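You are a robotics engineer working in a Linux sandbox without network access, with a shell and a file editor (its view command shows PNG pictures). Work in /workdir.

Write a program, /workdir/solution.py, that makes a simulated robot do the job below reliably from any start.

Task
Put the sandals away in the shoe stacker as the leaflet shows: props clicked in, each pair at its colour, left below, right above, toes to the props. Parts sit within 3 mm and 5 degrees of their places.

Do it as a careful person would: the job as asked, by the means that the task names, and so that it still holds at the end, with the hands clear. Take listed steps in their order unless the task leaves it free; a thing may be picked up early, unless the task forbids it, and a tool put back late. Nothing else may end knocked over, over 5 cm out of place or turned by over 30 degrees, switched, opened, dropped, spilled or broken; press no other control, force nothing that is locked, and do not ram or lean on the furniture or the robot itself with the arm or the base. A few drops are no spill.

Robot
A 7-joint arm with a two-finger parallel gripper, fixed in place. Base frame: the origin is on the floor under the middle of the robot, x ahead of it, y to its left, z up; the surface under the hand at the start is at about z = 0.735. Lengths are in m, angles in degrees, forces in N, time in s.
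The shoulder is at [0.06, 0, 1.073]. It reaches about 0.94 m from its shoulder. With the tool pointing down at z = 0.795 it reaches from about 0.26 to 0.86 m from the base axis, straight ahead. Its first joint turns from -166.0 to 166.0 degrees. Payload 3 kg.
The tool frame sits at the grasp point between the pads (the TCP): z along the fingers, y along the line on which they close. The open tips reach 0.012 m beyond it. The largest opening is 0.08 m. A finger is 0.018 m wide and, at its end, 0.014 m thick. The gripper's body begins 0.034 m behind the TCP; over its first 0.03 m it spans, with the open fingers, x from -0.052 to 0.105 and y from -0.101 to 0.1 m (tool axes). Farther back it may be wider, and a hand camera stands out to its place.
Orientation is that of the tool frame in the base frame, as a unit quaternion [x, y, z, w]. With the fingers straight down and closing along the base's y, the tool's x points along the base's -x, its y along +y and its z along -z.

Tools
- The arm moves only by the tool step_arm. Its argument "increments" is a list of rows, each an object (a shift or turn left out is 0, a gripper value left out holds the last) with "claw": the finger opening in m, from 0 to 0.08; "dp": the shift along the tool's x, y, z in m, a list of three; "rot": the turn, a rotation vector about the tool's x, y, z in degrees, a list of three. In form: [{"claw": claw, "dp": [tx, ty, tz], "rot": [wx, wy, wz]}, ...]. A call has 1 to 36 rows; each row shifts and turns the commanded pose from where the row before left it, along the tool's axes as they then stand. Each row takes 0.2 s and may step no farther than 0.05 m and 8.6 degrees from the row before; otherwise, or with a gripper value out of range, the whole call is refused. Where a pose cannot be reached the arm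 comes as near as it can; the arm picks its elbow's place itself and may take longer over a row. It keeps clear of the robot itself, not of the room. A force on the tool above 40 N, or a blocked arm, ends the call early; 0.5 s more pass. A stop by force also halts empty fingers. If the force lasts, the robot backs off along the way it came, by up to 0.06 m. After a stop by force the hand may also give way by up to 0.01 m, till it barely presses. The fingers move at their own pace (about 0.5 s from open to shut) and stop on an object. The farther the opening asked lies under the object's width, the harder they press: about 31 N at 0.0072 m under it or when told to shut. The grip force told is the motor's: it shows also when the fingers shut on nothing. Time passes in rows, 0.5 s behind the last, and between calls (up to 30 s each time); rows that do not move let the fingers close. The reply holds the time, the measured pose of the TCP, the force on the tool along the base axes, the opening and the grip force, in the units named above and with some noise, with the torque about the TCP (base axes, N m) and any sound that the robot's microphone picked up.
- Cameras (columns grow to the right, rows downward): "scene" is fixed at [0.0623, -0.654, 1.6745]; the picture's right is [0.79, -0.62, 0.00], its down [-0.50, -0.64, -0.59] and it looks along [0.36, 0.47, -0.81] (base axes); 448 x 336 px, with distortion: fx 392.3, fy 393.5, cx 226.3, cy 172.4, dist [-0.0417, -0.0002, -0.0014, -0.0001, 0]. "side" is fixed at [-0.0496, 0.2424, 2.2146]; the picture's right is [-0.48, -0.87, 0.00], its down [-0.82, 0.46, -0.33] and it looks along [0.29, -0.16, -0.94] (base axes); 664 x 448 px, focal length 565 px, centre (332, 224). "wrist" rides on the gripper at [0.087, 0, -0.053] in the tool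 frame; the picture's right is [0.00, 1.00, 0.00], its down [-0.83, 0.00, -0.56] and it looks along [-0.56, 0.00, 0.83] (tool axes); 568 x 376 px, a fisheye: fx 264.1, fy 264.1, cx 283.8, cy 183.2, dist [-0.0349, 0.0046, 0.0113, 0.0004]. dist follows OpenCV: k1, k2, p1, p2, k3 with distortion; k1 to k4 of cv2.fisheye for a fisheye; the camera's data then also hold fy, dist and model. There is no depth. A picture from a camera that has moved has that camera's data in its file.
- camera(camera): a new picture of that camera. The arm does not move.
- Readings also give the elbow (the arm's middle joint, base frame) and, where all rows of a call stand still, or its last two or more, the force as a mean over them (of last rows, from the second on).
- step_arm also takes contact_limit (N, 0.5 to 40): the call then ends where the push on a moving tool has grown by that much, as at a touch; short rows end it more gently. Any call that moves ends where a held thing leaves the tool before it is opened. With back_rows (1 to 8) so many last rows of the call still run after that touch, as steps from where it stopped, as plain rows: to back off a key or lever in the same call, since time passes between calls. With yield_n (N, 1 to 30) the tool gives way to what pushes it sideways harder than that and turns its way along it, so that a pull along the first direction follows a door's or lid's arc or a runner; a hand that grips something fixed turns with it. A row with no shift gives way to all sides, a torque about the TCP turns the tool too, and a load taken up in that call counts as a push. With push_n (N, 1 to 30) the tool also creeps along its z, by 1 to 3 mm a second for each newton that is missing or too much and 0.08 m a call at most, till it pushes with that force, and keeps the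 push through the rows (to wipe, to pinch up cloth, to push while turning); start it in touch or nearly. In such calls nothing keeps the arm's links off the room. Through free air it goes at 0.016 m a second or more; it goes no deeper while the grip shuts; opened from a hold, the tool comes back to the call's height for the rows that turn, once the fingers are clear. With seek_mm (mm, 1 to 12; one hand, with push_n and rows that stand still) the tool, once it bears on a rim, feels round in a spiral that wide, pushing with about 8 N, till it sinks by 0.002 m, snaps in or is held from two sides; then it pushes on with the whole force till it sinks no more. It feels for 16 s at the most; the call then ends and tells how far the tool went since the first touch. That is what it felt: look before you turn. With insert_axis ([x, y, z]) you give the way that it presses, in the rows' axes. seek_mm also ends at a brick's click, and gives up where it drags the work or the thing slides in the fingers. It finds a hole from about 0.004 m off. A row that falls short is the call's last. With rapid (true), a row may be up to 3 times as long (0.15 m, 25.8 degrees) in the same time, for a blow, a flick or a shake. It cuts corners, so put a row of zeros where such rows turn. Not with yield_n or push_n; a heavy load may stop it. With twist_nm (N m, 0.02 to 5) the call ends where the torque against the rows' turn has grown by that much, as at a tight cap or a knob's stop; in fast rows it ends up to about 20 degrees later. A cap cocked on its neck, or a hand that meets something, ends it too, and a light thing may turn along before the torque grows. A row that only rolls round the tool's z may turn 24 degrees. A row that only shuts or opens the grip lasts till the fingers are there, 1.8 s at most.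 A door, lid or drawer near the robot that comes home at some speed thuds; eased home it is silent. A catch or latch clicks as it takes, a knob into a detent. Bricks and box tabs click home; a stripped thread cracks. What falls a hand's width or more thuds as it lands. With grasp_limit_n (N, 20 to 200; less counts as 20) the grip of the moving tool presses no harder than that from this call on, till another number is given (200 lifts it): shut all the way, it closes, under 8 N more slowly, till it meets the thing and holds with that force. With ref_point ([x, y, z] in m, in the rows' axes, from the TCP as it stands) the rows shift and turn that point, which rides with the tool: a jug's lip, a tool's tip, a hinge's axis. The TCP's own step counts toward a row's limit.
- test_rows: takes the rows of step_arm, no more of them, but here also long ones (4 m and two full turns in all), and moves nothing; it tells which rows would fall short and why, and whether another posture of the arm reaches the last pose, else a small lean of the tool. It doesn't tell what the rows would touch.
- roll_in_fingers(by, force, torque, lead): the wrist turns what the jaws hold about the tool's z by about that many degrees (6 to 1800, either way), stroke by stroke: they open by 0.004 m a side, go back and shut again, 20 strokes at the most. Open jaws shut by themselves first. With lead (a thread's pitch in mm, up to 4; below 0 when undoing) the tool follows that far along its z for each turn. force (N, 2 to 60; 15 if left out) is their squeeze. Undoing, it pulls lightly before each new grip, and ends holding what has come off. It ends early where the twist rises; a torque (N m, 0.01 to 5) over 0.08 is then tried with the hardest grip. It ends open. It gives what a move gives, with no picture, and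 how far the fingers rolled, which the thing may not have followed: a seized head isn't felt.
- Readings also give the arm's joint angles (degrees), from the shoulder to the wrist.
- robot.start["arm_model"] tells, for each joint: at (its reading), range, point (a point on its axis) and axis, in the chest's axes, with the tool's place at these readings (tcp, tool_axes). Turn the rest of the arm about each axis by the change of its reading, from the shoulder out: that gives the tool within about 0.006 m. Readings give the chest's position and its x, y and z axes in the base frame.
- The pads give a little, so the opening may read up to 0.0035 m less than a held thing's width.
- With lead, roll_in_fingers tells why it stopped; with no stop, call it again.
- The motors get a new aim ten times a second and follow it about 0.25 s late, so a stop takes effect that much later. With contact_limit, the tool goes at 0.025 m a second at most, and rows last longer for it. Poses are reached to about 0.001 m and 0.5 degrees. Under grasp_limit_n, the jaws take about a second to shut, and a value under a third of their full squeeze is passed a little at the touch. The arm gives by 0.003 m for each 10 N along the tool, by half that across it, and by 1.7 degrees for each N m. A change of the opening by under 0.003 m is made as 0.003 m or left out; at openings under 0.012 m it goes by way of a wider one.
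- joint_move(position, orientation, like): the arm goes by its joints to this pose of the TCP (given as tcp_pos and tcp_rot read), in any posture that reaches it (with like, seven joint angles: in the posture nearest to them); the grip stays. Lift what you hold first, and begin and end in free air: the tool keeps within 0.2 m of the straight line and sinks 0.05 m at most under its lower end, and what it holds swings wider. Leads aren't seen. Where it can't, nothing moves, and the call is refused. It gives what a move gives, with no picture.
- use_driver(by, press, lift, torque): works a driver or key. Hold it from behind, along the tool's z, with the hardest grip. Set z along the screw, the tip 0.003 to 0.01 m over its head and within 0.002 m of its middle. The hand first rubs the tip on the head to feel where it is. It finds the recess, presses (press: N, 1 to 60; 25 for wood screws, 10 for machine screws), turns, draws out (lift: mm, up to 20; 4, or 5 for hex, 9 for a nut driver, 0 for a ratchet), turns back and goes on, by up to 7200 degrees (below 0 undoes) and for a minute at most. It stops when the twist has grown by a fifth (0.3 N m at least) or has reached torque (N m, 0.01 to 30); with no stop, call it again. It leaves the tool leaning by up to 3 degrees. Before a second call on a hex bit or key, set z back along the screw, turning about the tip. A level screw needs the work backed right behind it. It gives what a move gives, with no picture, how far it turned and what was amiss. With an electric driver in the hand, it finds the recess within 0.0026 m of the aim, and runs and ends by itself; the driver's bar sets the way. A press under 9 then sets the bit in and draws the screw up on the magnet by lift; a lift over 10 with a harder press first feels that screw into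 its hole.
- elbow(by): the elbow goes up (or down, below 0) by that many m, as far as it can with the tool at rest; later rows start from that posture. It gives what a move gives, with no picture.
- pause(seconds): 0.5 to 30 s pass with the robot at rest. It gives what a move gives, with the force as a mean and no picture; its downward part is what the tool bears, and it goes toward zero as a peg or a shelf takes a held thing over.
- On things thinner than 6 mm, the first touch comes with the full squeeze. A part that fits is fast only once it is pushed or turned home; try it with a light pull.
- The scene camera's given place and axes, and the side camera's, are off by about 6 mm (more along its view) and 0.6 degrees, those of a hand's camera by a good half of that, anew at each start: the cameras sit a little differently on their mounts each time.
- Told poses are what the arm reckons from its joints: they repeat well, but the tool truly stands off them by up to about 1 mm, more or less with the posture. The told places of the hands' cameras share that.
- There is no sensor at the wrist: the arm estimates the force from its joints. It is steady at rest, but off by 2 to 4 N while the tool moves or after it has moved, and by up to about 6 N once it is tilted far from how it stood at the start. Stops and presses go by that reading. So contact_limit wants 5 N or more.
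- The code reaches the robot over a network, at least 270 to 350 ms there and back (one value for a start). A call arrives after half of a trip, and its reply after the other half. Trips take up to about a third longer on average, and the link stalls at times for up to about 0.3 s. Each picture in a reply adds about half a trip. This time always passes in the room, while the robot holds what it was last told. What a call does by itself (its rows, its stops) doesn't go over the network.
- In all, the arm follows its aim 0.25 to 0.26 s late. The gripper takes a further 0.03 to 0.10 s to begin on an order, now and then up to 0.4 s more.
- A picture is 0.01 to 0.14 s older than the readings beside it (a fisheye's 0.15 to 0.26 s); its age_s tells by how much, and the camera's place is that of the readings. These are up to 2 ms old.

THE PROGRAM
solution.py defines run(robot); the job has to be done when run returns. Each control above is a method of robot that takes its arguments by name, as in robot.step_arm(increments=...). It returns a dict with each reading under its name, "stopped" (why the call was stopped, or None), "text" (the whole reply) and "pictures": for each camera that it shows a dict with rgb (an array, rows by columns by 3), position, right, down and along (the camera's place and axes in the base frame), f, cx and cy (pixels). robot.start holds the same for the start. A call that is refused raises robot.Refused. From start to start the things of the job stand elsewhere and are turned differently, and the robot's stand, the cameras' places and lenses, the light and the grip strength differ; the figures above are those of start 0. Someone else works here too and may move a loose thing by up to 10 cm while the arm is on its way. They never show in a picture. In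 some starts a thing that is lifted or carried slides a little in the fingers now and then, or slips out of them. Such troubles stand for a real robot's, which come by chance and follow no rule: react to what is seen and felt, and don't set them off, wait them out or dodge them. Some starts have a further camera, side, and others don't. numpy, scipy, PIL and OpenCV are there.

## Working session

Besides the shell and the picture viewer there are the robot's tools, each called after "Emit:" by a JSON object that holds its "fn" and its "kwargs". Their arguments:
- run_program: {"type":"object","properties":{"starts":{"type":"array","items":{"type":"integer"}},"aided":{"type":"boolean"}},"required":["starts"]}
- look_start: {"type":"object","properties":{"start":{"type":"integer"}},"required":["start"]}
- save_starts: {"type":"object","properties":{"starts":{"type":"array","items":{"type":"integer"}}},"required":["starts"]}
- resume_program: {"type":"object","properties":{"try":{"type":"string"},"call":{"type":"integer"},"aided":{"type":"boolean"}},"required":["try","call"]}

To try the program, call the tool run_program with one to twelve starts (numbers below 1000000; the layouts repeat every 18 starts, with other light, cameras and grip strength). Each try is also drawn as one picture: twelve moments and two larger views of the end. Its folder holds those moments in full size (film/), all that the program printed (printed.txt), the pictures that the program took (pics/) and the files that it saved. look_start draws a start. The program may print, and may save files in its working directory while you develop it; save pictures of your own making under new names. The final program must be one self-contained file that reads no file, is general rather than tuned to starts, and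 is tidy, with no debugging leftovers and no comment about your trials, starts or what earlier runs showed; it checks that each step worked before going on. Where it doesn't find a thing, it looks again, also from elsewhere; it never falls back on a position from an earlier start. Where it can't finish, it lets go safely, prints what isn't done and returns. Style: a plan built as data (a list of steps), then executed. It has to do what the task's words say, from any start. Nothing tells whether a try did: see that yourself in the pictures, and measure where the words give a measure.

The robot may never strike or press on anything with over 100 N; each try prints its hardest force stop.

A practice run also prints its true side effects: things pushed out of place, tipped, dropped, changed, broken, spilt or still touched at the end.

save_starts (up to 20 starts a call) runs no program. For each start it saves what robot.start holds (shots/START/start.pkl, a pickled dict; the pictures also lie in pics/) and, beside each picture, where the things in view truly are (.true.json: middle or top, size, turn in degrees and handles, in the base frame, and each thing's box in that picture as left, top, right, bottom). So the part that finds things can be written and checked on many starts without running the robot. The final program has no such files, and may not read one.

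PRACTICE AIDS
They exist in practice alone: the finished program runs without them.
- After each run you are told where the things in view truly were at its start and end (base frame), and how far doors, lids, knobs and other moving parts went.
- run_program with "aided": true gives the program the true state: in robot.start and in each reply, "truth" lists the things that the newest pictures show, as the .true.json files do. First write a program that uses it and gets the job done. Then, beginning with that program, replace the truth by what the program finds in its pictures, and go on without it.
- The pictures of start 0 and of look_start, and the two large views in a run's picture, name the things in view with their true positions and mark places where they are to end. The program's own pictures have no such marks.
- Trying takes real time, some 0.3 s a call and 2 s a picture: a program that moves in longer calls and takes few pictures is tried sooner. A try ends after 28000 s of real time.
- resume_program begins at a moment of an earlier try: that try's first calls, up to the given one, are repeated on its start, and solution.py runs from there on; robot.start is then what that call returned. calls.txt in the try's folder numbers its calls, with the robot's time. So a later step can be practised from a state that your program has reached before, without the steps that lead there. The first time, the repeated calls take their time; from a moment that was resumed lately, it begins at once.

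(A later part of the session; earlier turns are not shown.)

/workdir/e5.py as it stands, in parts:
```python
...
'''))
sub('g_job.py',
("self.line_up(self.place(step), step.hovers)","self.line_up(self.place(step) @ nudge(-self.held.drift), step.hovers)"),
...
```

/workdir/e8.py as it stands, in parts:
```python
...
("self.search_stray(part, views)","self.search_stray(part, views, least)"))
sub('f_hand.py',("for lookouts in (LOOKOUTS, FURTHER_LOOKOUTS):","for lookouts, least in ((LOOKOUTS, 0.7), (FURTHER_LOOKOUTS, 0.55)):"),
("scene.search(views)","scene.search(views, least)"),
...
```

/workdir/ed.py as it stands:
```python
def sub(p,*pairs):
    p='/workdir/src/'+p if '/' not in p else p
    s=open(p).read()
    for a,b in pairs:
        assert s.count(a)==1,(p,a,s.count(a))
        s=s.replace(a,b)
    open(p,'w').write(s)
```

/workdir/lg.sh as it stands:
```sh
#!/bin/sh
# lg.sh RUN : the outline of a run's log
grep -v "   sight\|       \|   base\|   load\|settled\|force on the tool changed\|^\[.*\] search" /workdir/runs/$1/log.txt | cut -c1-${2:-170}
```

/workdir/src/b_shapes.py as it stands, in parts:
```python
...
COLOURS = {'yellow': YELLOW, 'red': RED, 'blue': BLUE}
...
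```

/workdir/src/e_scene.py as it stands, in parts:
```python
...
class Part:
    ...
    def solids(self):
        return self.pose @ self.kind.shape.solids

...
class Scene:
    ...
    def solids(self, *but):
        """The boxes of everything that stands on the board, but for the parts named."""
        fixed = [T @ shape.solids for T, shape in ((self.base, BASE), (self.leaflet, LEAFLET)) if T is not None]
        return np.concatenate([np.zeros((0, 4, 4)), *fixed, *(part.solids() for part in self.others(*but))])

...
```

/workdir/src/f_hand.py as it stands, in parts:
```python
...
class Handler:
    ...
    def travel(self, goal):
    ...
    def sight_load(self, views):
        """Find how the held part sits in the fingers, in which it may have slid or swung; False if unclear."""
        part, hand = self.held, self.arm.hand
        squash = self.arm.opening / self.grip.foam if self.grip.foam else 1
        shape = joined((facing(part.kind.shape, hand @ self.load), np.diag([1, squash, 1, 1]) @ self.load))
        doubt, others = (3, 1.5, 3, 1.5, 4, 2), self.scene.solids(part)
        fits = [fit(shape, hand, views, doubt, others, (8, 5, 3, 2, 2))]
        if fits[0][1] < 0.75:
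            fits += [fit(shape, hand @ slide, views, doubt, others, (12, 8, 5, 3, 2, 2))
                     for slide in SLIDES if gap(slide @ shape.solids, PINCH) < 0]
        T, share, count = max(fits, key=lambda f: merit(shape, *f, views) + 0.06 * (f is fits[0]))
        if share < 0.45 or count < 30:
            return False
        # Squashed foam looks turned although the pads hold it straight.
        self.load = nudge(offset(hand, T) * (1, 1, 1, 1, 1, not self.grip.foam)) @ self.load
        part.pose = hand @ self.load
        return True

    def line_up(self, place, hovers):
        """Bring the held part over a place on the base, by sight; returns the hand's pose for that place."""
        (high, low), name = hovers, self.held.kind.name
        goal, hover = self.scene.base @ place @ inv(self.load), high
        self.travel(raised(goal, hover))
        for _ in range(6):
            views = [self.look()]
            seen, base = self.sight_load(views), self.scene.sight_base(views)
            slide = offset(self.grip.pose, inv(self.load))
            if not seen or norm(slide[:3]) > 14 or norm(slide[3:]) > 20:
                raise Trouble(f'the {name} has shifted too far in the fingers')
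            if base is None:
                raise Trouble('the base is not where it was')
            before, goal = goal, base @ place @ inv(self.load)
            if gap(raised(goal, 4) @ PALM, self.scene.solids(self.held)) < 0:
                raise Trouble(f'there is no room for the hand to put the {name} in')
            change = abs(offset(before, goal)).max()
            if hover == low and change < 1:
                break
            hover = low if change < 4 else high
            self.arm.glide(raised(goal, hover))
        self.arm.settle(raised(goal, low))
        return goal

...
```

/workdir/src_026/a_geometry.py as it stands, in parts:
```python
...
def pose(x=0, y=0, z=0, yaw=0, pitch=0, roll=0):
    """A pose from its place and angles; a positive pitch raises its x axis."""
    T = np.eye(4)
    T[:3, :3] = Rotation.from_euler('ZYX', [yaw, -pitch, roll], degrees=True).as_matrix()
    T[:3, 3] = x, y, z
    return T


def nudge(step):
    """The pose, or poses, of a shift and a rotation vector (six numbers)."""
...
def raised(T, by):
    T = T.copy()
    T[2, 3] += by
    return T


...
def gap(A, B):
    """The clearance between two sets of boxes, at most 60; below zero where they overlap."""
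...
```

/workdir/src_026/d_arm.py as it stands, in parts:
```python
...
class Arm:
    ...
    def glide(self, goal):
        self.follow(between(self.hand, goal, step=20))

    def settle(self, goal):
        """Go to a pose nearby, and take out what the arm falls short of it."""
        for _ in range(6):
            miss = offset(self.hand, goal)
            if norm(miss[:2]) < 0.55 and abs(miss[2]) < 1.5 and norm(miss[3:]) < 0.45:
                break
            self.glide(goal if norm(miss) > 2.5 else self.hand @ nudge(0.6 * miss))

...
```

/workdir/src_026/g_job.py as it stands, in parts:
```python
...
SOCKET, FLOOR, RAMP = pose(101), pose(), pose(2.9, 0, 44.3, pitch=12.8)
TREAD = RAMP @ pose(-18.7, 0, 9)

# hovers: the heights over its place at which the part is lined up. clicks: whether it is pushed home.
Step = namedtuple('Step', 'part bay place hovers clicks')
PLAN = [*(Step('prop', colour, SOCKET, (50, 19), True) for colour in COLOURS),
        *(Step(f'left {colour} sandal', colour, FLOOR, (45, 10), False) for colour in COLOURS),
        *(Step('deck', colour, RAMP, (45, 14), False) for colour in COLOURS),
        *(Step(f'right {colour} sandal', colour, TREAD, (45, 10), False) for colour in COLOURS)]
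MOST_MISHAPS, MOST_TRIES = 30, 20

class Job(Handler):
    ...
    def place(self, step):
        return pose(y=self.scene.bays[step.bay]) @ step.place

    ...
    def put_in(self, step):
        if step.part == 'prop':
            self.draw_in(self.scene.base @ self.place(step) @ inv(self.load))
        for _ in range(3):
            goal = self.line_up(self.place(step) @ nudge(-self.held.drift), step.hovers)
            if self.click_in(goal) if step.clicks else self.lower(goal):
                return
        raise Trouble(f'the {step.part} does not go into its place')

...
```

```bash
cd /workdir; for s in 220 226; do echo == $s; ./lg.sh 028_start$s 170 | grep -E "DROP|TILTED|TROUBLE|STEP|stopover|obstacle|END|left the tool|INSPECT" | cut -c1-170; done; for s in 221 223 229 232; do echo == $s; ./lg.sh 028_start$s 170 | grep -E "DROP|TILTED|TROUBLE|END|left the tool" | cut -c1-150; done; for s in 220 221 226 229; do cp runs/028_start$s/cases.pkl cases/028_start$s.pkl; done
```

```text
== 220
[ 28 p9  44.3] STEP prop yellow
[ 39 p10  83.7] DROP prop row 14 of 17 [101.    0.   66.8  -0.   -0.    0. ]
[ 40 p10  88.1] TROUBLE <run_path>.Trouble: it slipped out of the fingers [497.1 559.4 876.8  44.9   0.    0. ] w 79.7
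[ 77 p21 145.0] TILTED deck prop 90 [41.  -6.7  6.7] -45.0 [0.757, 0.773]
[ 77 p21 145.0] STEP prop yellow
[ 77 p21 145.0] stopover prop (array([  7.8,   0. ,  58.6,  -0. , -78.8,   0. ]), array([  71.5, -274.6,  -14.5,   90.1,   -0. ,    0. ])) 2.9s
[ 95 p24 195.6] STEP prop yellow
[104 p25 209.8] DROP prop row 15 of 20 [ 96.4 -42.1  50.8  13.8  -0.1  -0. ]
[105 p25 214.4] TROUBLE <run_path>.Trouble: it slipped out of the fingers [511.4 540.1 861.5  51.8   0.2  -0.2] w 79.7
[142 p36 272.1] TILTED deck prop 90 [146.3   8.3   1.7] 44.0 [0.735, 0.785]
[142 p36 272.1] STEP prop yellow
[142 p36 272.1] stopover prop (array([ 1.7, -1.1, 32. , -0. , -0. , 90. ]), array([-213.2, -112.4,   10. ,  164.7,   58.7,  -31.3])) 9.3s
[165 p40 342.1] TROUBLE <run_path>.Trouble: the prop is not where it was [345.3 274.9 906.9 -60.5  -0.    0.3] w 79.7
[199 p51 393.6] TILTED deck prop 90 [-174.  -114.1   -7.3] -61.0 [0.743, 0.759]
[199 p51 393.6] STEP prop yellow
[199 p51 393.6] stopover prop (array([ 7.8,  1.6, 32. , -0. , -0. , 90. ]), array([-166.3,  325.2,   -6.8, -179.9,   90. ,    0. ])) 11.9s
[217 p54 452.9] STEP prop yellow
[240 p58 492.6]  INSPECT prop yellow True [-0.  0.  0.  0.  0. -0.]
[240 p58 492.6] STEP prop red
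[265 p62 549.3]  INSPECT prop red True [-0.  0.  0.  0.  0. -0.]
[265 p62 549.3] STEP prop blue
[265 p62 549.3] stopover prop (array([ -8.,   0.,  57., 180., -90.,   0.]), array([-150.3,  300.5,  -14.6,    0.2,   -0. ,   -0. ])) 2.5s
[283 p65 583.6] STEP prop blue
[293 p66 604.2] DROP prop row 28 of 29 [ 101. -100.   50.   -0.   -0.   -0.]
[294 p66 611.3] TROUBLE <run_path>.Trouble: it slipped out of the fingers [569.1 486.4 865.7  44.9  -0.1   0. ] w 79.7
[331 p77 669.3] TILTED deck prop 124 [140.  -87.6   3.7] -45.0 [0.735, 0.79]
[331 p77 669.3] STEP prop blue
[331 p77 669.3] stopover prop None 3.7s
[331 p77 669.3] TROUBLE <run_path>.Stuck: the hand cannot get at the prop [ 625.4  233.9 1008.7   45.3  -24.    -0.4] w 75.6
[356 p85 739.7] TILTED deck prop 124 [140.  -87.4   3.7] -45.0 [0.735, 0.79]
[356 p85 739.7] STEP prop blue
[356 p85 739.7] stopover prop None 5.2s
[356 p85 739.7] TROUBLE <run_path>.Stuck: the hand cannot get at the prop [ 625.   234.2 1009.    45.1  -24.     0.1] w 75.6
[357 p85 756.9] END cpu 183
== 226
[ 28 p9  47.9] STEP prop yellow
[ 39 p10  89.3] DROP prop row 14 of 17 [101.    0.   66.8   0.    0.   -0. ]
[ 40 p10  94.0] TROUBLE <run_path>.Trouble: it slipped out of the fingers [428.9 558.  878.   45.   -0.1   0.1] w 79.5
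[ 79 p21 158.1] TILTED deck prop 90 [18.8 -5.1  6.7] -53.0 [0.757, 0.773]
[ 79 p21 158.1] STEP prop yellow
[ 79 p21 158.1] stopover prop (array([  7.8,   0. ,  58.6,  -0. , -78.8,   0. ]), array([  70.9, -274.9,  -14.9,   90. ,    0.1,    0. ])) 3.0s
[ 97 p24 209.8] STEP prop yellow
[116 p28 243.8]  INSPECT prop yellow True [-0. -0.  0.  0.  0.  0.]
[116 p28 243.8] STEP prop red
[127 p29 263.1] DROP prop row 12 of 15 [101.  100.   50.9   0.   -0.   -0. ]
[128 p29 267.1] TROUBLE <run_path>.Trouble: it slipped out of the fingers [358.  628.7 868.3  44.6   0.1  -0.4] w 79.5
[165 p40 325.0] TILTED deck prop 78 [77.3 84.6 16.7] -10.0 [0.754, 0.796]
[165 p40 325.0] STEP prop red
[165 p40 325.0] stopover prop (array([ 8.,  0., 32., -0., -0., 90.]), array([ 89.8, 357. ,  -6.4,  59.9,  89.9,   0. ])) 101.6s
[184 p43 395.3] STEP prop red
[184 p43 395.3] stopover prop (array([ -7.8,   0. ,  58.6, 180. , -78.8,   0. ]), array([-149.4, -274.8,  -14.8,   59.9,    0. ,    0. ])) 7.4s
[206 p47 450.0] TROUBLE <run_path>.Trouble: the prop is not where it was [440.1 206.7 907.7 -75.3   0.    0. ] w 79.8
[240 p58 504.8] TILTED deck prop 85 [-140.6 -260.4   -3.3] 17.0 [0.742, 0.769]
[240 p58 504.8] TILTED deck prop 90 [-187.3 -168.4   -7.3] 56.0 [0.743, 0.759]
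[240 p58 504.8] STEP prop red
[240 p58 504.8] stopover prop (array([ -8.,   0.,  57., 180., -90.,   0.]), array([-189.3, -124.8,  -14.7,   29.9,    0. ,    0.1])) 3.3s
[258 p61 565.1] STEP prop red
[270 p62 589.7] DROP prop row 21 of 23 [101.  100.   66.2  -0.    0.   -0. ]
[271 p62 595.7] TROUBLE <run_path>.Trouble: it slipped out of the fingers [357.1 630.  868.9  44.7   0.3   0.2] w 79.8
[334 p81 734.8] TILTED deck prop 85 [-140.6 -260.3   -3.3] 17.0 [0.742, 0.769]
[334 p81 734.8] TILTED deck prop 61 [166.3   9.7  16.7] -77.0 [0.728, 0.823]
[334 p81 734.8] STEP prop red
[334 p81 734.8] stopover prop (array([  8.,   0.,  57.,  -0., -90.,   0.]), array([-169.3, -249.8,  -14.8,  150. ,    0. ,   -0. ])) 4.1s
[357 p83 815.5] TROUBLE <run_path>.OutOfReach: there is no clear way within reach [ 319.6  427.6 1079.6 -138.9    0.1   -0. ] w 79.5
[416 p102 950.0] TILTED deck prop 61 [166.4   9.8  16.7] -77.0 [0.728, 0.823]
[416 p102 950.0] STEP prop red
[438 p106 1027.5]  INSPECT prop red True [0. 0. 0. 0. 0. 0.]
[438 p106 1027.5] STEP prop blue
[438 p106 1027.5] TROUBLE <run_path>.Stuck: no prop is to be seen [339.7 611.4 881.6  44.9   0.2  -0.2] w 75.6
[496 p125 1156.0] TILTED deck prop 61 [166.4  12.4  16.7] -77.0 [0.728, 0.823]
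[496 p125 1156.0] STEP prop blue
[496 p125 1156.0] TROUBLE <run_path>.Stuck: no prop is to be seen [ 33.8 708.  998.4 114.7 -22.    0.3] w 75.6
[497 p125 1187.7] END cpu 1737
== 221
[ 39 p10  81.2] DROP prop row 15 of 17 [101.    0.   67.3  -0.   -0.    0. ]
[ 40 p10  86.0] TROUBLE <run_path>.Trouble: it slipped out of the fingers [645.1  45.5 859.6   0.9 -11.8  -0.6] w 79.7
[ 77 p21 143.8] TILTED deck prop 101 [63.5 -8.5 15.3] 103.0 [0.757, 0.789]
[ 91 p22 188.9] TROUBLE <run_path>.OutOfReach: there is no clear way within reach [ 478.5   37.4 1080.   170.     0.    -0.2] w 69.6
[135 p33 271.5] TILTED deck prop 117 [-67.5  -3.5  24.3] -94.0 [0.757, 0.808]
[165 p37 360.7] DROP prop row 20 of 21 [101.   0.  50.   0.  -0.   0.]
[166 p37 366.3] TROUBLE <run_path>.Trouble: it slipped out of the fingers [646.2  43.9 859.7  -0.    0.   -0.1] w 79.7
[203 p48 423.3] TILTED deck prop 77 [162.5  -3.5  -4.7] 92.0 [0.733, 0.773]
[235 p52 515.4] DROP prop row 15 of 18 [101.   -0.   67.5  -0.   -0.    0. ]
[236 p52 520.0] TROUBLE <run_path>.Trouble: it slipped out of the fingers [645.1  42.  876.6   0.2   0.5  -0.1] w 79.6
[273 p63 576.6] TILTED deck prop 90 [ 15.4 -31.4   7.3] -31.0 [0.757, 0.773]
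[273 p63 576.6] TILTED deck prop 90 [-108.4  401.7   -6.7] -60.0 [0.743, 0.759]
[305 p67 658.0]    >> step_arm ['stopped in row 5: the held thing left the tool; the commanded pose is now the measured one'] F [-1.3, 0.1, -0.8]
[306 p67 659.8] TROUBLE <run_path>.Trouble: it slipped out of the fingers [405.3 -80.  878.4  -0.1 -11.9   0.2] w 0.0
[343 p78 718.6] TILTED deck prop 90 [-187.5 -123.3   -6.7] 90.0 [0.743, 0.759]
[343 p78 718.6] TILTED deck prop 90 [-108.3  401.7   -6.7] -60.0 [0.743, 0.759]
[351 p79 761.4] TROUBLE <run_path>.Trouble: the fingers met something at the prop [337.9 -78.5 771.2  -0.1   0.1   0.1] w 79.3
[378 p87 811.1] TILTED deck prop 90 [-172.6 -149.4   -6.7] 87.0 [0.743, 0.759]
[378 p87 811.1] TILTED deck prop 90 [-108.4  401.6   -6.7] -60.0 [0.743, 0.759]
[510 p113 1086.1] END cpu 254
== 223
[ 39 p10  84.9] DROP prop row 12 of 17 [ 52.7 -27.2  67.2   0.    0.   -0.1]
[ 40 p10  89.0] TROUBLE <run_path>.Trouble: it slipped out of the fingers [625.6  79.9 876.4  -0.2 -12.1  -0.1] w 79.4
[166 p41 307.8] END cpu 53
== 229
[ 39 p10  80.5] DROP prop row 14 of 17 [101.    0.   67.5   0.    0.   -0. ]
[ 40 p10  84.9] TROUBLE <run_path>.Trouble: it slipped out of the fingers [464.7 521.  878.4  44.7   0.3  -0.1] w 80.1
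[ 77 p21 140.4] TILTED deck prop 90 [ 16.3 -24.1   7.3] -24.0 [0.757, 0.773]
[152 p34 290.6] DROP prop row 10 of 15 [  48.  -123.7   51.5    0.1   -0.1    0.1]
[153 p34 294.1] TROUBLE <run_path>.Trouble: it slipped out of the fingers [526.4 422.2 867.2  44.6  -0.2  -0.3] w 80.1
[192 p45 356.1] TILTED deck prop 90 [13.5 26.4  7.3] -121.0 [0.757, 0.773]
[202 p46 406.5]    >> step_arm ['stopped in row 26: the held thing left the tool; the commanded pose is now the measured one'] F [0.5, -1.5, -0.6]
[203 p46 408.3] TROUBLE <run_path>.Trouble: it slipped out of the fingers [ 151.7  492.2  842.  -159.5    0.1   -0.6] w 0.0
[241 p57 469.2] TILTED deck prop 90 [-170.3  244.5   20.3] 16.0 [0.743, 0.813]
[271 p61 559.4] DROP prop row 22 of 25 [ 101.  -100.    82.9   -0.     0.     0. ]
[272 p61 565.6] TROUBLE <run_path>.Trouble: it slipped out of the fingers [536.8 449.  881.2  44.6  -0.3  -0.5] w 80.1
[333 p80 693.2] TILTED deck prop 157 [ 199.2 -152.9   15.3] -175.0 [0.735, 0.81]
[358 p85 770.6] TROUBLE <run_path>.Trouble: the prop is not where it was [674.8 228.  908.7 -75.3  -0.1   0.5] w 80.1
[392 p96 823.2] TILTED deck prop 180 [  30.1 -379.4   22.3] -165.0 [0.743, 0.818]
[477 p114 1010.2] END cpu 905
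== 232
[ 60 p14 122.6] DROP prop row 14 of 15 [101. 100.  50.   0.  -0.  -0.]
[ 61 p14 127.4] TROUBLE <run_path>.Trouble: it slipped out of the fingers [429.3 485.5 865.8  44.9   0.1  -0.4] w 79.5
[ 98 p25 186.4] TILTED deck prop 95 [ 33.7 173.3   6. ] -127.0 [0.752, 0.775]
[128 p29 263.8] DROP prop row 14 of 15 [101. 100.  50.  -0.   0.   0.]
[129 p29 268.7] TROUBLE <run_path>.Trouble: it slipped out of the fingers [428.9 485.  865.1  45.   -0.2  -0.4] w 79.5
[168 p40 335.7] TILTED deck prop 96 [100.2 173.1  33. ] 135.0 [0.752, 0.829]
[195 p44 406.6] DROP prop row 15 of 20 [ 71.7 126.8  51.1  13.9  -0.1   0. ]
[196 p44 411.3] TROUBLE <run_path>.Trouble: it slipped out of the fingers [410.3 486.9 867.3  51.8  -0.4  -0.3] w 79.5
[233 p55 470.7] TILTED deck prop 90 [ 55.7 224.9  29. ] 57.0 [0.752, 0.822]
[317 p74 646.5] END cpu 101
```

View /workdir/runs/028_start220/film.png

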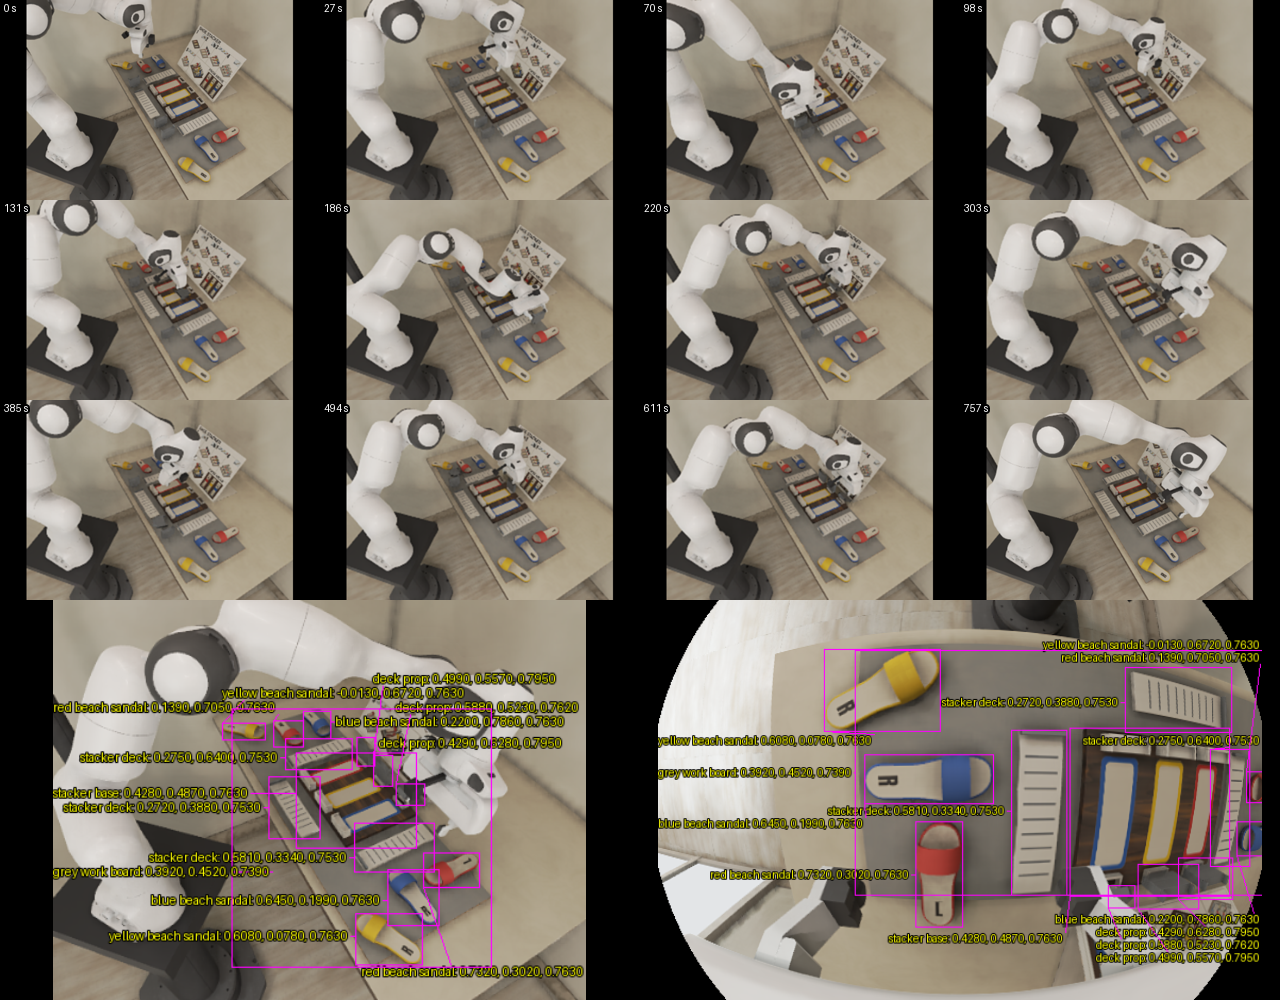

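```bash
cd /workdir && grep -E "^\[(18[4-9]|19[0-9]|20[0-9]) " runs/028_start226/log.txt | cut -c1-220; echo; grep -E "^\[(33[4-9]|3[45][0-9]|36[0-9]) " runs/028_start226/log.txt | grep -v "sight\|      " | cut -c1-220; echo; grep -E "^\[ *(7[7-9]|[89][0-9]|10[0-3]) " runs/028_start221/log.txt | grep -v "sight\|      " | cut -c1-220; echo;  grep -E "^\[(34[3-9]|35[0-3]) " runs/028_start221/log.txt | grep -v "      " | tail -8| cut -c1-220
```

```text
[184 p43 395.3]    sight prop share 0.76 n 164 merit 0.71 moved [-1.1 -0.6  0.2 -0.2  0.3 -0.1] err [1.1 0.4 0. ] yaw -0.2 tilt 89.7/90
[184 p43 395.3]    sight deck share 0.82 n 321 merit 0.85 moved [-0.4 -0.1 -0.1 -0.4  0.1 -0.1] err [-0.1  0.2  1. ] yaw -0.1 tilt 0.2/0
[184 p43 395.3]    sight right red sandal share 0.87 n 109 merit 0.86 moved [ 0.   0.1 -0.1 -0.8 -0.1  0.4] err [-1.1  0.5  0.1] yaw 0.4 tilt 0.1/0
[184 p43 395.3]    sight left blue sandal share 0.95 n 116 merit 0.90 moved [-0.4 -0.2  0.9  0.2  0.3 -0. ] err [-1.4 -0.   0.3] yaw -0.6 tilt 5.0/5
[184 p43 395.3]  set down
[184 p43 395.3] STEP prop red
[184 p43 395.3] stopover prop (array([ -7.8,   0. ,  58.6, 180. , -78.8,   0. ]), array([-149.4, -274.8,  -14.8,   59.9,    0. ,    0. ])) 7.4s
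[184 p43 395.3]  approach prop [ 90.1 356.5  -7.5  59.8  89.7   0.2] grip [ -7.8   0.   58.6 180.  -78.8   0. ] lean 11 80 strain 8.3
[187 p44 408.7]    sight prop share 0.72 n 173 merit 0.69 moved [-1.2  1.1 -0.1  0.4  0.5  0.1] err [-1.3  0.4  0.8] yaw -0.6 tilt 90.3/90
[187 p44 408.7]    sight deck share 0.91 n 168 merit 0.83 moved [-0.   0.2  0.2 -0.3  0.2  0.1] err [0.3 0.5 1.3] yaw 0.1 tilt 0.3/0
[187 p44 408.7]    sight right red sandal share 0.79 n 105 merit 0.79 moved [-0.2  0.   0.4 -0.3 -0.3  0.1] err [-1.4  0.3  0.6] yaw 0.2 tilt 0.6/0
[187 p44 408.7]    sight left blue sandal share 0.66 n 113 merit 0.60 moved [-0.2  0.8  0.6 -0.2 -0.1  0.2] err [-1.3  1.2 -0. ] yaw -0.3 tilt 4.5/5
[192 p44 417.7]  picked [ 0.2 -0.4  0.9 -0.1 -0.1 -0.3] w 69.6 f 24.4 [ 70.  59.  13.  79. -10.  33. -21.]
[192 p44 417.7]  setting down prop 
[196 p45 430.4]    load True [-11.5  -0.1   7.    0.  -21.2  -0.6] fits 76 first 0.68 n 171 best 0.73 err [13.8  0.4 -7. ] yaw 0.1 tilt 21.3/1
[199 p45 441.2]    >> step_arm ['stopped in row 11: the force on the tool changed by as much as was asked; the commanded pose now lies on the r'] F [-1.3, 0.6, 0.8]
[203 p46 445.4]    sight prop share 0.22 n 172 merit 0.35 moved [ 4.5  3.  -0.1 -1.3 -0.3 -1.1] err [-12.7   4.   25.8] yaw -3.1 tilt 1.3/85
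[206 p47 450.0] TROUBLE <run_path>.Trouble: the prop is not where it was [440.1 206.7 907.7 -75.3   0.    0. ] w 79.8
[207 p47 451.8] SURVEY

[334 p81 734.8]    base (array([ 0. , -0. , -0.2,  0. , -0. ,  0. ]), 'truth: not in view') share 0.91 n 12661
[334 p81 734.8] search 11 324.2s
[334 p81 734.8] TILTED deck prop 85 [-140.6 -260.3   -3.3] 17.0 [0.742, 0.769]
[334 p81 734.8] TILTED deck prop 61 [166.3   9.7  16.7] -77.0 [0.728, 0.823]
[334 p81 734.8] STEP prop red
[334 p81 734.8] stopover prop (array([  8.,   0.,  57.,  -0., -90.,   0.]), array([-169.3, -249.8,  -14.8,  150. ,    0. ,   -0. ])) 4.1s
[334 p81 734.8]  approach prop [-157.2 -293.1   -6.1 -118.    83.6    4.2] grip [  8.   0.  57.  -0. -90.   0.] lean 6 80 strain 9.8
[342 p82 783.1]  picked [-0.3 -0.8  0.5 -0.1  0.2 -0.1] w 69.6 f 24.8 [ 33.  23.   3. 148.  36.   5.  73.]
[342 p82 783.1]  setting down prop 
[343 p82 783.1]    test: (row 14: joint 5 at its end (1 is at the shoulder); short by 0.005 m and 12.0 degrees; ano
[347 p83 798.4]    load True [-0.9  0.9  0.1  0.6  0.  -0.5] fits 1 first 0.82 n 165 best 0.82 err [ 0.7 -0.9 -1. ] yaw 0.7 tilt 0.6/1
[350 p83 804.7]    >> step_arm ['stopped in row 6: the force on the tool changed by as much as was asked; the commanded pose now lies on the ro'] F [-0.6, 0.9, 2.7]
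[352 p83 806.0]    test: (row 15: the arm would meet the robot's body; short by 0.01 m and 0.0 degrees; no clear po
[353 p83 806.0]    test: (row 32: the arm would meet the robot's body; short by 0.019 m and 0.0 degrees; no clear p
[353 p83 806.0] REGROUP [  58.3   37.5   -7.3  161.7 -141.   102.3   15.8]
[356 p83 815.5]    test: (row 25: the arm would meet the robot's body; short by 0.013 m and 0.0 degrees; no clear p
[357 p83 815.5]    test: (row 10: joint 2, 7 at its end (1 is at the shoulder); short by 0.012 m and 13.0 degrees; 
[357 p83 815.5] TROUBLE <run_path>.OutOfReach: there is no clear way within reach [ 319.6  427.6 1079.6 -138.9    0.1   -0. ] w 79.5
[358 p83 817.8] SURVEY

[ 77 p21 143.8]    base (array([-0. ,  0.1, -0. ,  0. , -0.1,  0.1]), 'err [-1.5  1.5  0.7] yaw 0.0 tilt 0.1/0') share 0.84 n 7922
[ 77 p21 143.8] search 12 11.4s
[ 77 p21 143.8] TILTED deck prop 101 [63.5 -8.5 15.3] 103.0 [0.757, 0.789]
[ 77 p21 143.8] STEP prop yellow
[ 77 p21 143.8] stopover prop (array([  7.8,   0. ,  58.6,  -0. , -78.8,   0. ]), array([-189.3, -123.8,  -14.4,  150. ,    0. ,    0. ])) 5.8s
[ 77 p21 143.8]  approach prop [99.   1.4 22.7 12.7 79.6 -2.2] grip [  7.8   0.   58.6  -0.  -78.8   0. ] lean 22 80 strain 9.9
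[ 85 p22 179.2]  picked [-0.1  0.   0.9 -0.1  0.1 -0. ] w 69.6 f 26.0 [ -3.  30.   9. 141.  14. -13. -24.]
[ 85 p22 179.2]  setting down prop 
[ 86 p22 179.2]    test: (row 24: joint 5 at its end (1 is at the shoulder); short by 0.003 m and 11.0 degrees; no 
[ 87 p22 179.2]    test: (row 29: joint 4 at its end (1 is at the shoulder); short by 0.009 m and 0.0 degrees; no c
[ 87 p22 179.2] REGROUP [ -3.3  30.3   8.8 140.9  13.5 -12.8 -23.7]
[ 90 p22 188.9]    test: (row 22: joint 4 at its end (1 is at the shoulder); short by 0.008 m and 0.0 degrees; no c
[ 91 p22 188.9]    test: (row 10: joint 2, 7 at its end (1 is at the shoulder); short by 0.006 m and 9.0 degrees; n
[ 91 p22 188.9] TROUBLE <run_path>.OutOfReach: there is no clear way within reach [ 478.5   37.4 1080.   170.     0.    -0.2] w 69.6
[ 91 p22 188.9]  setting down prop 
[ 92 p22 188.9]    test: (row 22: joint 4 at its end (1 is at the shoulder); short by 0.008 m and 0.0 degrees; no c
[ 93 p22 188.9]    test: (row 10: joint 2, 7 at its end (1 is at the shoulder); short by 0.006 m and 9.0 degrees; n
[ 93 p22 188.9] REGROUP [   8.2  -22.6   -2.9  140.9   -1.1   61.6 -164. ]
[ 96 p22 195.1]    test: (row 22: joint 4 at its end (1 is at the shoulder); short by 0.008 m and 0.0 degrees; no c
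[ 97 p22 195.1]    test: (row 10: joint 2, 7 at its end (1 is at the shoulder); short by 0.007 m and 9.0 degrees; n
[ 99 p22 211.9]    >> step_arm ['stopped in row 35: the force on the tool changed by as much as was asked; the commanded pose now lies on the r'] F [-1.6, 1.4, -0.6]
[101 p22 215.2] SURVEY

[346 p79 753.4]    sight prop share 0.76 n 179 merit 0.77 moved [ 0.4 -0.1 -0.  -0.3  0.4 -0.2] err [0.1 1.6 1. ] yaw 0.0 tilt 90.0/90
[346 p79 753.4]    sight deck share 0.95 n 232 merit 0.91 moved [ 0.9 -0.3 -0.3  0.2 -0.1  0. ] err [1.8 0.1 0.4] yaw -0.3 tilt 0.0/0
[346 p79 753.4]    sight deck share 0.75 n 283 merit 0.76 moved [ 0.3 -0.1  0.1  0.1  0.1 -0.1] err [-0.3  1.4  0.5] yaw -0.1 tilt 0.3/0
[350 p79 760.1]    >> step_arm ['stopped in row 6: the force on the tool changed by as much as was asked; the commanded pose now lies on the ro'] F [-0.5, -0.7, -0.7]
[351 p79 761.4]    >> step_arm ['stopped in row 3: the force on the tool changed by as much as was asked; the commanded pose now lies on the ro'] F [-2.5, 0.9, 2.1]
[351 p79 761.4] TROUBLE <run_path>.Trouble: the fingers met something at the prop [337.9 -78.5 771.2  -0.1   0.1   0.1] w 79.3
[352 p79 766.3] SURVEY
[352 p79 766.3] REGROUP [ 103.7   73.5 -103.6  168.4   73.6   76.7  -64.7]
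```

```bash
cd /workdir && grep -h " load " runs/0{1[6-9],2[0-8]}*/log.txt | grep -v "fits 1 " | grep " err " | sed 's/.*load //' | cut -c1-170 | awk '{print}' | sort -t' ' -k1,1 | head -90
```

```text
False [ 0.   0.7  0.5 -0.   0.1 -0.2] fits 111 first 0.23 n 102 best 0.33 err [-123.5  136.6  -31.5] yaw -132.5 tilt 4.5/1
False [ 0.  -0.4 -0.  -0.2 -0.2  0. ] fits 105 first 0.33 n 90 best 0.46 err [-279.4  -30.5  -47.4] yaw 89.9 tilt 0.1/2
False [ 0.1  0.2 -0.2 -0.1 -0.3  0. ] fits 107 first 0.25 n 101 best 0.33 err [ 41.1  99.6 -47.5] yaw 21.8 tilt 5.0/1
False [ 0.5  0.2  0.1 -0.1 -0.1  0.4] fits 95 first 0.19 n 114 best 0.25 err [200.3 296.  -46.4] yaw -136.2 tilt 5.0/1
False [ 0.6 -0.8 -0.7  0.1 -0.2 -0.3] fits 102 first 0.15 n 103 best 0.36 err [ 0.4 73.2 -4.4] yaw 4.2 tilt 18.7/0
False [ 0.7 -0.2 -1.1  0.1 -0.  -0.1] fits 109 first 0.20 n 104 best 0.29 err [ 39.9 100.2 -42.6] yaw 21.8 tilt 5.1/5
False [-0.2  0.1  0.7  0.3  0.1 -0.1] fits 110 first 0.29 n 104 best 0.46 err [-75.4 243.7 -47.2] yaw -178.0 tilt 0.4/0
False [-0.2  0.4 -0.5  0.2 -0.2  0.2] fits 107 first 0.23 n 101 best 0.32 err [ -1.7 -26.8 -42.2] yaw -1.1 tilt 15.1/6
False [-0.2 -0.6 -0.1  0.1  0.1 -0. ] fits 70 first 0.26 n 93 best 0.32 err [-123.4  -68.8  -54.5] yaw -130.2 tilt 0.2/3
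False [-0.5  0.4  0.3  0.4 -0.1  0.3] fits 113 first 0.22 n 103 best 0.37 err [536.  259.6   0.2] yaw -17.7 tilt 0.3/0
False [-0.5 -0.   1.1 -0.  -0.   0.2] fits 97 first 0.32 n 88 best 0.43 err [-73.5 239.3 -46. ] yaw -179.0 tilt 1.0/1
False [-0.8 -0.5 -0.5  0.2  0.1  0.1] fits 103 first 0.25 n 105 best 0.36 err [-71.3 238.7 -46. ] yaw -177.8 tilt 1.2/2
False [-1.3 -0.2  0.3 -0.1  0.5  0.3] fits 114 first 0.33 n 105 best 0.34 err [-74.2 241.9 -44.9] yaw -178.1 tilt 0.5/1
True [ 0.1 -0.5  6.3 -0.1  0.7 -0. ] fits 90 first 0.71 n 92 best 0.74 err [-1.6 -0.4 -3.9] yaw -0.0 tilt 0.8/2
True [ 0.1 -0.8  0.1 -0.4 -0.4  0.2] fits 147 first 0.70 n 159 best 0.71 err [0.7 1.1 0.8] yaw -0.2 tilt 0.6/0
True [ 0.3 -0.8  0.5  0.  -0.1  0.1] fits 49 first 0.74 n 185 best 0.75 err [0.5 1.  0.4] yaw -0.1 tilt 13.1/13
True [ 0.4  0.6 -2.4  1.2 11.9  1.5] fits 155 first 0.73 n 149 best 0.81 err [ 1.9 -4.   5.7] yaw -1.8 tilt 11.7/0
True [ 0.4 -0.6  5.6  0.  -3.8  0.1] fits 52 first 0.38 n 216 best 0.93 err [-1.1  0.7  0.8] yaw -0.6 tilt 9.4/9
True [ 0.4 -1.4 -2.9 -1.   1.8 -1.7] fits 152 first 0.71 n 105 best 0.72 err [-2.6 -0.6  1.1] yaw 1.6 tilt 2.3/0
True [ 0.5  0.6  0.4  0.  -0.5 -0.2] fits 79 first 0.72 n 94 best 0.72 err [-0.4  0.9  0.3] yaw 0.8 tilt 13.2/13
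True [ 0.6 -1.   3.4  0.1 -2.   0.1] fits 54 first 0.34 n 211 best 0.87 err [-0.2  0.6 -0.2] yaw 0.2 tilt 11.0/11
True [ 0.8 -0.1 -0.1  0.1 -0.3  0.1] fits 52 first 0.74 n 222 best 1.00 err [-0.3  0.1 -0.2] yaw 0.1 tilt 12.8/13
True [ 0.8 -0.5  2.4 -0.6 -0.4 -0.4] fits 76 first 0.74 n 171 best 0.74 err [ 0.7 -0.1  0.1] yaw 0.3 tilt 0.4/1
True [ 0.9 -0.1  0.1  0.1 -0.2  0.2] fits 79 first 0.72 n 94 best 0.72 err [0.4 0.  0.3] yaw -0.5 tilt 13.1/13
True [ 1.  -0.4 -1.8 -0.5 -1.7  0.1] fits 145 first 0.72 n 120 best 0.79 err [-0.9 -3.5  3. ] yaw -0.1 tilt 1.8/0
True [ 1.1  0.9  1.1  0.  -0.3  0.2] fits 78 first 0.74 n 165 best 0.75 err [-0.3  0.7  0. ] yaw 0.3 tilt 0.4/0
True [ 1.1 -1.6 -0.7 -0.4  0.  -0.4] fits 153 first 0.73 n 163 best 0.73 err [0.7 1.3 0.7] yaw 0.1 tilt 0.3/0
True [ 1.3  0.7 -0.4  0.5  3.8  0.1] fits 79 first 0.70 n 105 best 0.79 err [-0.6  4.9  0.3] yaw 0.8 tilt 9.0/9
True [ 1.4  0.   0.2 -0.4  0.5  0.9] fits 82 first 0.71 n 146 best 0.72 err [ 0.4  0.4 -0.4] yaw -0.5 tilt 90.3/91
True [ 1.5  0.6 -0.1 -0.1 -2.6 -0.3] fits 153 first 0.72 n 162 best 0.73 err [-1.3 -0.2  1.3] yaw -0.5 tilt 2.2/1
True [ 1.6  0.5 -0.7  0.3 -2.8  0.5] fits 145 first 0.68 n 112 best 0.74 err [-0.2 -0.9  2.5] yaw -0.1 tilt 2.6/1
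True [ 1.7  0.2 16.9  0.7 41.1  0.5] fits 103 first 0.30 n 104 best 0.46 err [ 0.3 21.1 -8.9] yaw -0.8 tilt 40.8/1
True [ 2.2 -1.1 -0.6  0.5 -0.2 -0.2] fits 50 first 0.75 n 251 best 0.76 err [0.7 0.8 0.9] yaw 0.4 tilt 0.5/0
True [ 2.4  1.   1.3  0.9  0.5 -0.3] fits 166 first 0.74 n 74 best 0.75 err [-0.8 -0.9  1.2] yaw -0.5 tilt 0.4/3
True [ 4.3  0.2  1.9 -0.5  4.   0.3] fits 79 first 0.60 n 96 best 0.90 err [ 0.4 -0.9  1.3] yaw -0.6 tilt 4.2/7
True [ 4.8 -0.2 14.   0.5 42.4 -0.7] fits 99 first 0.33 n 105 best 0.49 err [ 0.  19.9 -7.3] yaw 0.6 tilt 42.3/1
True [-0.1 -0.1  3.8 -0.   1.7 -0. ] fits 80 first 0.69 n 142 best 0.70 err [ 0.4 -0.3  0.1] yaw 0.0 tilt 89.6/90
True [-0.1 -0.6  0.8 -0.  -0.8 -0.2] fits 52 first 0.74 n 278 best 0.77 err [-0.2 -0.7  0.1] yaw 0.0 tilt 0.7/0
True [-0.3  0.5  0.3 -0.1  0.3  0.4] fits 79 first 0.59 n 98 best 0.80 err [0.6 1.2 0.3] yaw 1.6 tilt 0.5/0
True [-0.3  1.8 -1.6 -0.4 -0.5 -0.1] fits 84 first 0.71 n 143 best 0.72 err [ 1.7  0.4 -0.1] yaw -0.1 tilt 89.7/90
True [-0.3 -1.5  7.1 -0.4 -2.2  0.2] fits 92 first 0.66 n 79 best 0.79 err [ 1.2  1.1 -5.2] yaw 1.3 tilt 1.8/2
True [-0.4  0.6  0.5 -0.8  0.1 -0.4] fits 79 first 0.72 n 141 best 0.74 err [0.4 1.4 0.8] yaw 0.1 tilt 89.4/90
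True [-0.6 -0.2  0.5 -0.1  0.3  0.1] fits 79 first 0.74 n 98 best 0.74 err [ 0.4 -0.1  0.8] yaw 0.8 tilt 12.4/12
True [-0.6 -1.  -0.3 -0.4 -0.   0.1] fits 79 first 0.73 n 100 best 0.81 err [-0.3 -1.1  1.3] yaw 0.1 tilt 0.5/1
True [-0.7  0.7 -0.8  0.2 -0.2 -0. ] fits 83 first 0.62 n 93 best 0.63 err [-1.3  0.2  0.9] yaw -0.4 tilt 13.5/13
True [-0.9 -0.1  1.  -0.1 -0.   0.1] fits 79 first 0.71 n 98 best 0.71 err [-0.1  0.1  0.9] yaw 0.2 tilt 13.0/13
True [-0.9 -0.7  7.4 -0.1  0.1 -0. ] fits 60 first 0.71 n 96 best 0.71 err [-1.  -0.5 -3.8] yaw 0.6 tilt 0.5/2
True [-0.9 -1.4  0.   0.   7.2 -0.2] fits 150 first 0.57 n 106 best 0.78 err [-1.1 -6.5  4.1] yaw -0.4 tilt 7.2/1
True [-0.9 -1.8 -1.4 -1.  -1.8 -1. ] fits 163 first 0.72 n 156 best 0.81 err [-1.2  1.9  1. ] yaw 1.5 tilt 1.9/1
True [-0.9 -2.3  5.3 -0.6  2.9 -0.3] fits 91 first 0.66 n 85 best 0.79 err [ 0.4  2.1 -3.4] yaw 0.5 tilt 2.9/2
True [-1.   0.9  3.6  0.1  0.1 -0. ] fits 78 first 0.69 n 144 best 0.71 err [ 0.5 -0.5  1.5] yaw -0.1 tilt 89.9/90
True [-1.1 -1.9  4.8 -0.7  3.7 -0.2] fits 93 first 0.66 n 84 best 0.76 err [ 0.3  2.  -3.4] yaw 0.1 tilt 3.1/1
True [-1.2 -2.4  5.5 -1.2  2.5 -0.2] fits 65 first 0.75 n 86 best 0.75 err [ 0.6  2.1 -4.3] yaw -0.1 tilt 0.7/2
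True [-1.3 -1.4 -0.4 -0.4 -0.1  0.4] fits 83 first 0.74 n 165 best 0.76 err [-0.2  1.   0.2] yaw -0.6 tilt 0.7/0
True [-1.4 -0.4  1.2 -0.2  0.3  0.1] fits 76 first 0.70 n 103 best 0.71 err [-0.8 -0.2  1.1] yaw -0.0 tilt 0.1/2
True [-1.4 -2.5  5.3 -1.   2.9 -0.2] fits 66 first 0.74 n 85 best 0.77 err [ 0.   2.2 -3.9] yaw 0.5 tilt 0.8/2
True [-1.5 -1.9  0.1 -0.4  0.1  0. ] fits 173 first 0.70 n 75 best 0.76 err [ 0.  -1.   0.4] yaw -0.4 tilt 13.0/13
True [-1.9 -0.8 -0.3  1.9 -7.4  0.2] fits 79 first 0.45 n 105 best 1.00 err [-0.6  0.2  1. ] yaw 0.2 tilt 7.5/8
True [-11.5  -0.1   7.    0.  -21.2  -0.6] fits 76 first 0.68 n 171 best 0.73 err [13.8  0.4 -7. ] yaw 0.1 tilt 21.3/1
True [-2.  -0.9 -0.1  0.   0.4 -0.1] fits 79 first 0.75 n 97 best 0.76 err [-1.9 -0.7  1.5] yaw -0.5 tilt 0.2/1
True [-2.1 -1.3  3.3 -0.1 -2.4  0.2] fits 54 first 0.35 n 236 best 1.00 err [0.9 1.4 0.6] yaw -0.4 tilt 10.5/10
True [-2.1 -1.6  0.5 -0.3  0.2  0. ] fits 172 first 0.65 n 75 best 0.69 err [-0.1 -0.6  0.7] yaw -0.6 tilt 12.3/12
True [-2.2  0.4 -0.7  0.  -0.1 -0.4] fits 52 first 0.75 n 171 best 0.76 err [ 1.2 -0.7  0.2] yaw 0.4 tilt 12.9/13
True [-2.2 -0.3 10.8 -0.1 -0.6 -1.9] fits 170 first 0.40 n 171 best 0.87 err [0.3 0.1 0.2] yaw -0.3 tilt 0.3/0
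True [-2.3 -1.3  3.4 -0.1 -4.6  0.3] fits 40 first 0.75 n 254 best 0.76 err [-0.3  1.3  0.9] yaw -0.6 tilt 10.6/11
True [-2.3 -2.7  0.2 -0.2  0.5  0.2] fits 80 first 0.61 n 94 best 0.65 err [ 0.7 -1.5 -0.6] yaw -1.3 tilt 12.2/13
True [-2.4  0.3  0.8 -0.2 -0.1  0.2] fits 80 first 0.65 n 98 best 0.82 err [0.8 0.7 0.2] yaw 1.0 tilt 0.1/1
True [-2.4  3.   0.8 -0.2  1.1 -0.4] fits 79 first 0.28 n 82 best 0.99 err [ 2.8 -1.   1.7] yaw -1.4 tilt 14.2/13
True [-2.9 -1.4  0.3  0.4  0.2 -0.1] fits 79 first 0.73 n 100 best 0.86 err [-1.3 -0.9  0.8] yaw 0.6 tilt 0.2/1
True [-3.5  0.1  5.7  0.2 -3.1  0. ] fits 84 first 0.40 n 164 best 0.81 err [0.6 0.  0.1] yaw -0.1 tilt 2.9/3
True [-3.5  0.5 -0.5 -0.4 -2.8 -0.2] fits 79 first 0.64 n 82 best 1.00 err [0.7 0.5 0.5] yaw 0.9 tilt 2.9/3
True [-3.8 -1.9  0.6 -0.2 -0.2  0.1] fits 80 first 0.66 n 96 best 0.67 err [-1.9 -1.3  0.6] yaw -0.9 tilt 12.9/13
True [-3.9 -1.3  0.7 -0.2 -0.2  0.1] fits 79 first 0.37 n 94 best 0.60 err [-2.1 -1.  -0.2] yaw -1.3 tilt 12.4/12
True [-4.2 -0.8  0.4 -0.1  0.   0.1] fits 80 first 0.58 n 94 best 0.73 err [-2.6 -0.8 -0.5] yaw -0.4 tilt 13.1/13
True [-5.3  1.5  2.3  0.2 -6.  -0.2] fits 115 first 0.41 n 169 best 0.64 err [ 3.7  0.9 -6.5] yaw -0.1 tilt 6.0/179
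True [-7.9 -0.8  1.1  1.1 -1.5 -0.3] fits 133 first 0.61 n 73 best 0.92 err [ 7.5  0.4 -4.7] yaw 178.9 tilt 164.3/165
```

```bash
cd /workdir && python3 - <<'E'
from ed import sub
sub('f_hand.py',
("+ 0.06 * (f is fits[0])","+ 0.12 * (f is fits[0])"),
('''    def line_up(self, place, hovers):
        """Bring the held part over a place on the base, by sight; returns the hand's pose for that place."""
        (high, low), name = hovers, self.held.kind.name
        goal, hover = self.scene.base @ place @ inv(self.load), high
        self.travel(raised(goal, hover))
        for _ in range(6):
''','''    def line_up(self, place, lead, hover):
        """Bring the held part over a place on the base, by sight; returns the hand's pose for that place."""
        name, base, hovering = self.held.kind.name, self.scene.base, False
        while gap(base @ lead @ place @ self.held.kind.shape.solids, self.scene.solids(self.held)) < 12:
            lead = raised(lead, 10)
        goal = base @ place @ inv(self.load)
        self.travel(base @ lead @ place @ inv(self.load))
        for _ in range(6):
'''),
('''            if hover == low and change < 1:
                break
            hover = low if change < 4 else high
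            self.arm.glide(raised(goal, hover))
        self.arm.settle(raised(goal, low))
''','''            if hovering and change < 1:
                break
            if hovering and change >= 4:
                self.arm.glide(raised(self.arm.hand, 15))
            hovering = change < 4
            self.arm.glide(raised(goal, hover) if hovering else base @ lead @ place @ inv(self.load))
        self.arm.settle(raised(goal, hover))
'''))
sub('g_job.py',
('''# hovers: the heights over its place at which the part is lined up. clicks: whether it is pushed home.
Step = namedtuple('Step', 'part bay place hovers clicks')
PLAN = [*(Step('prop', colour, SOCKET, (50, 19), True) for colour in COLOURS),
        *(Step(f'left {colour} sandal', colour, FLOOR, (45, 10), False) for colour in COLOURS),
        *(Step('deck', colour, RAMP, (45, 14), False) for colour in COLOURS),
        *(Step(f'right {colour} sandal', colour, TREAD, (45, 10), False) for colour in COLOURS)]
''','''# lead: the side from which the part comes to its place. hover: the height over it at which it is lined up.
# clicks: whether it is pushed home.
Step = namedtuple('Step', 'part bay place lead hover clicks')
FROM_ABOVE, FROM_THE_FRONT = pose(z=45), pose(-65, 0, 32)
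PLAN = [*(Step('prop', colour, SOCKET, FROM_THE_FRONT, 19, True) for colour in COLOURS),
        *(Step(f'left {colour} sandal', colour, FLOOR, FROM_ABOVE, 10, False) for colour in COLOURS),
        *(Step('deck', colour, RAMP, FROM_ABOVE, 14, False) for colour in COLOURS),
        *(Step(f'right {colour} sandal', colour, TREAD, FROM_ABOVE, 10, False) for colour in COLOURS)]
'''),
("nudge(-self.held.drift), step.hovers)","nudge(-self.held.drift), step.lead, step.hover)"))
E
./build.sh; awk 'length>120{print FILENAME": "FNR": "length}' src/*.py
```

```text
1715 solution.py
src/b_shapes.py: 129: 128
src/b_shapes.py: 130: 125
src/b_shapes.py: 167: 124
src/d_arm.py: 154: 126
src/e_scene.py: 18: 121
src/e_scene.py: 64: 121
src/e_scene.py: 232: 122
src/e_scene.py: 251: 125
src/e_scene.py: 358: 131
src/f_hand.py: 110: 126
src/g_job.py: 42: 123
```

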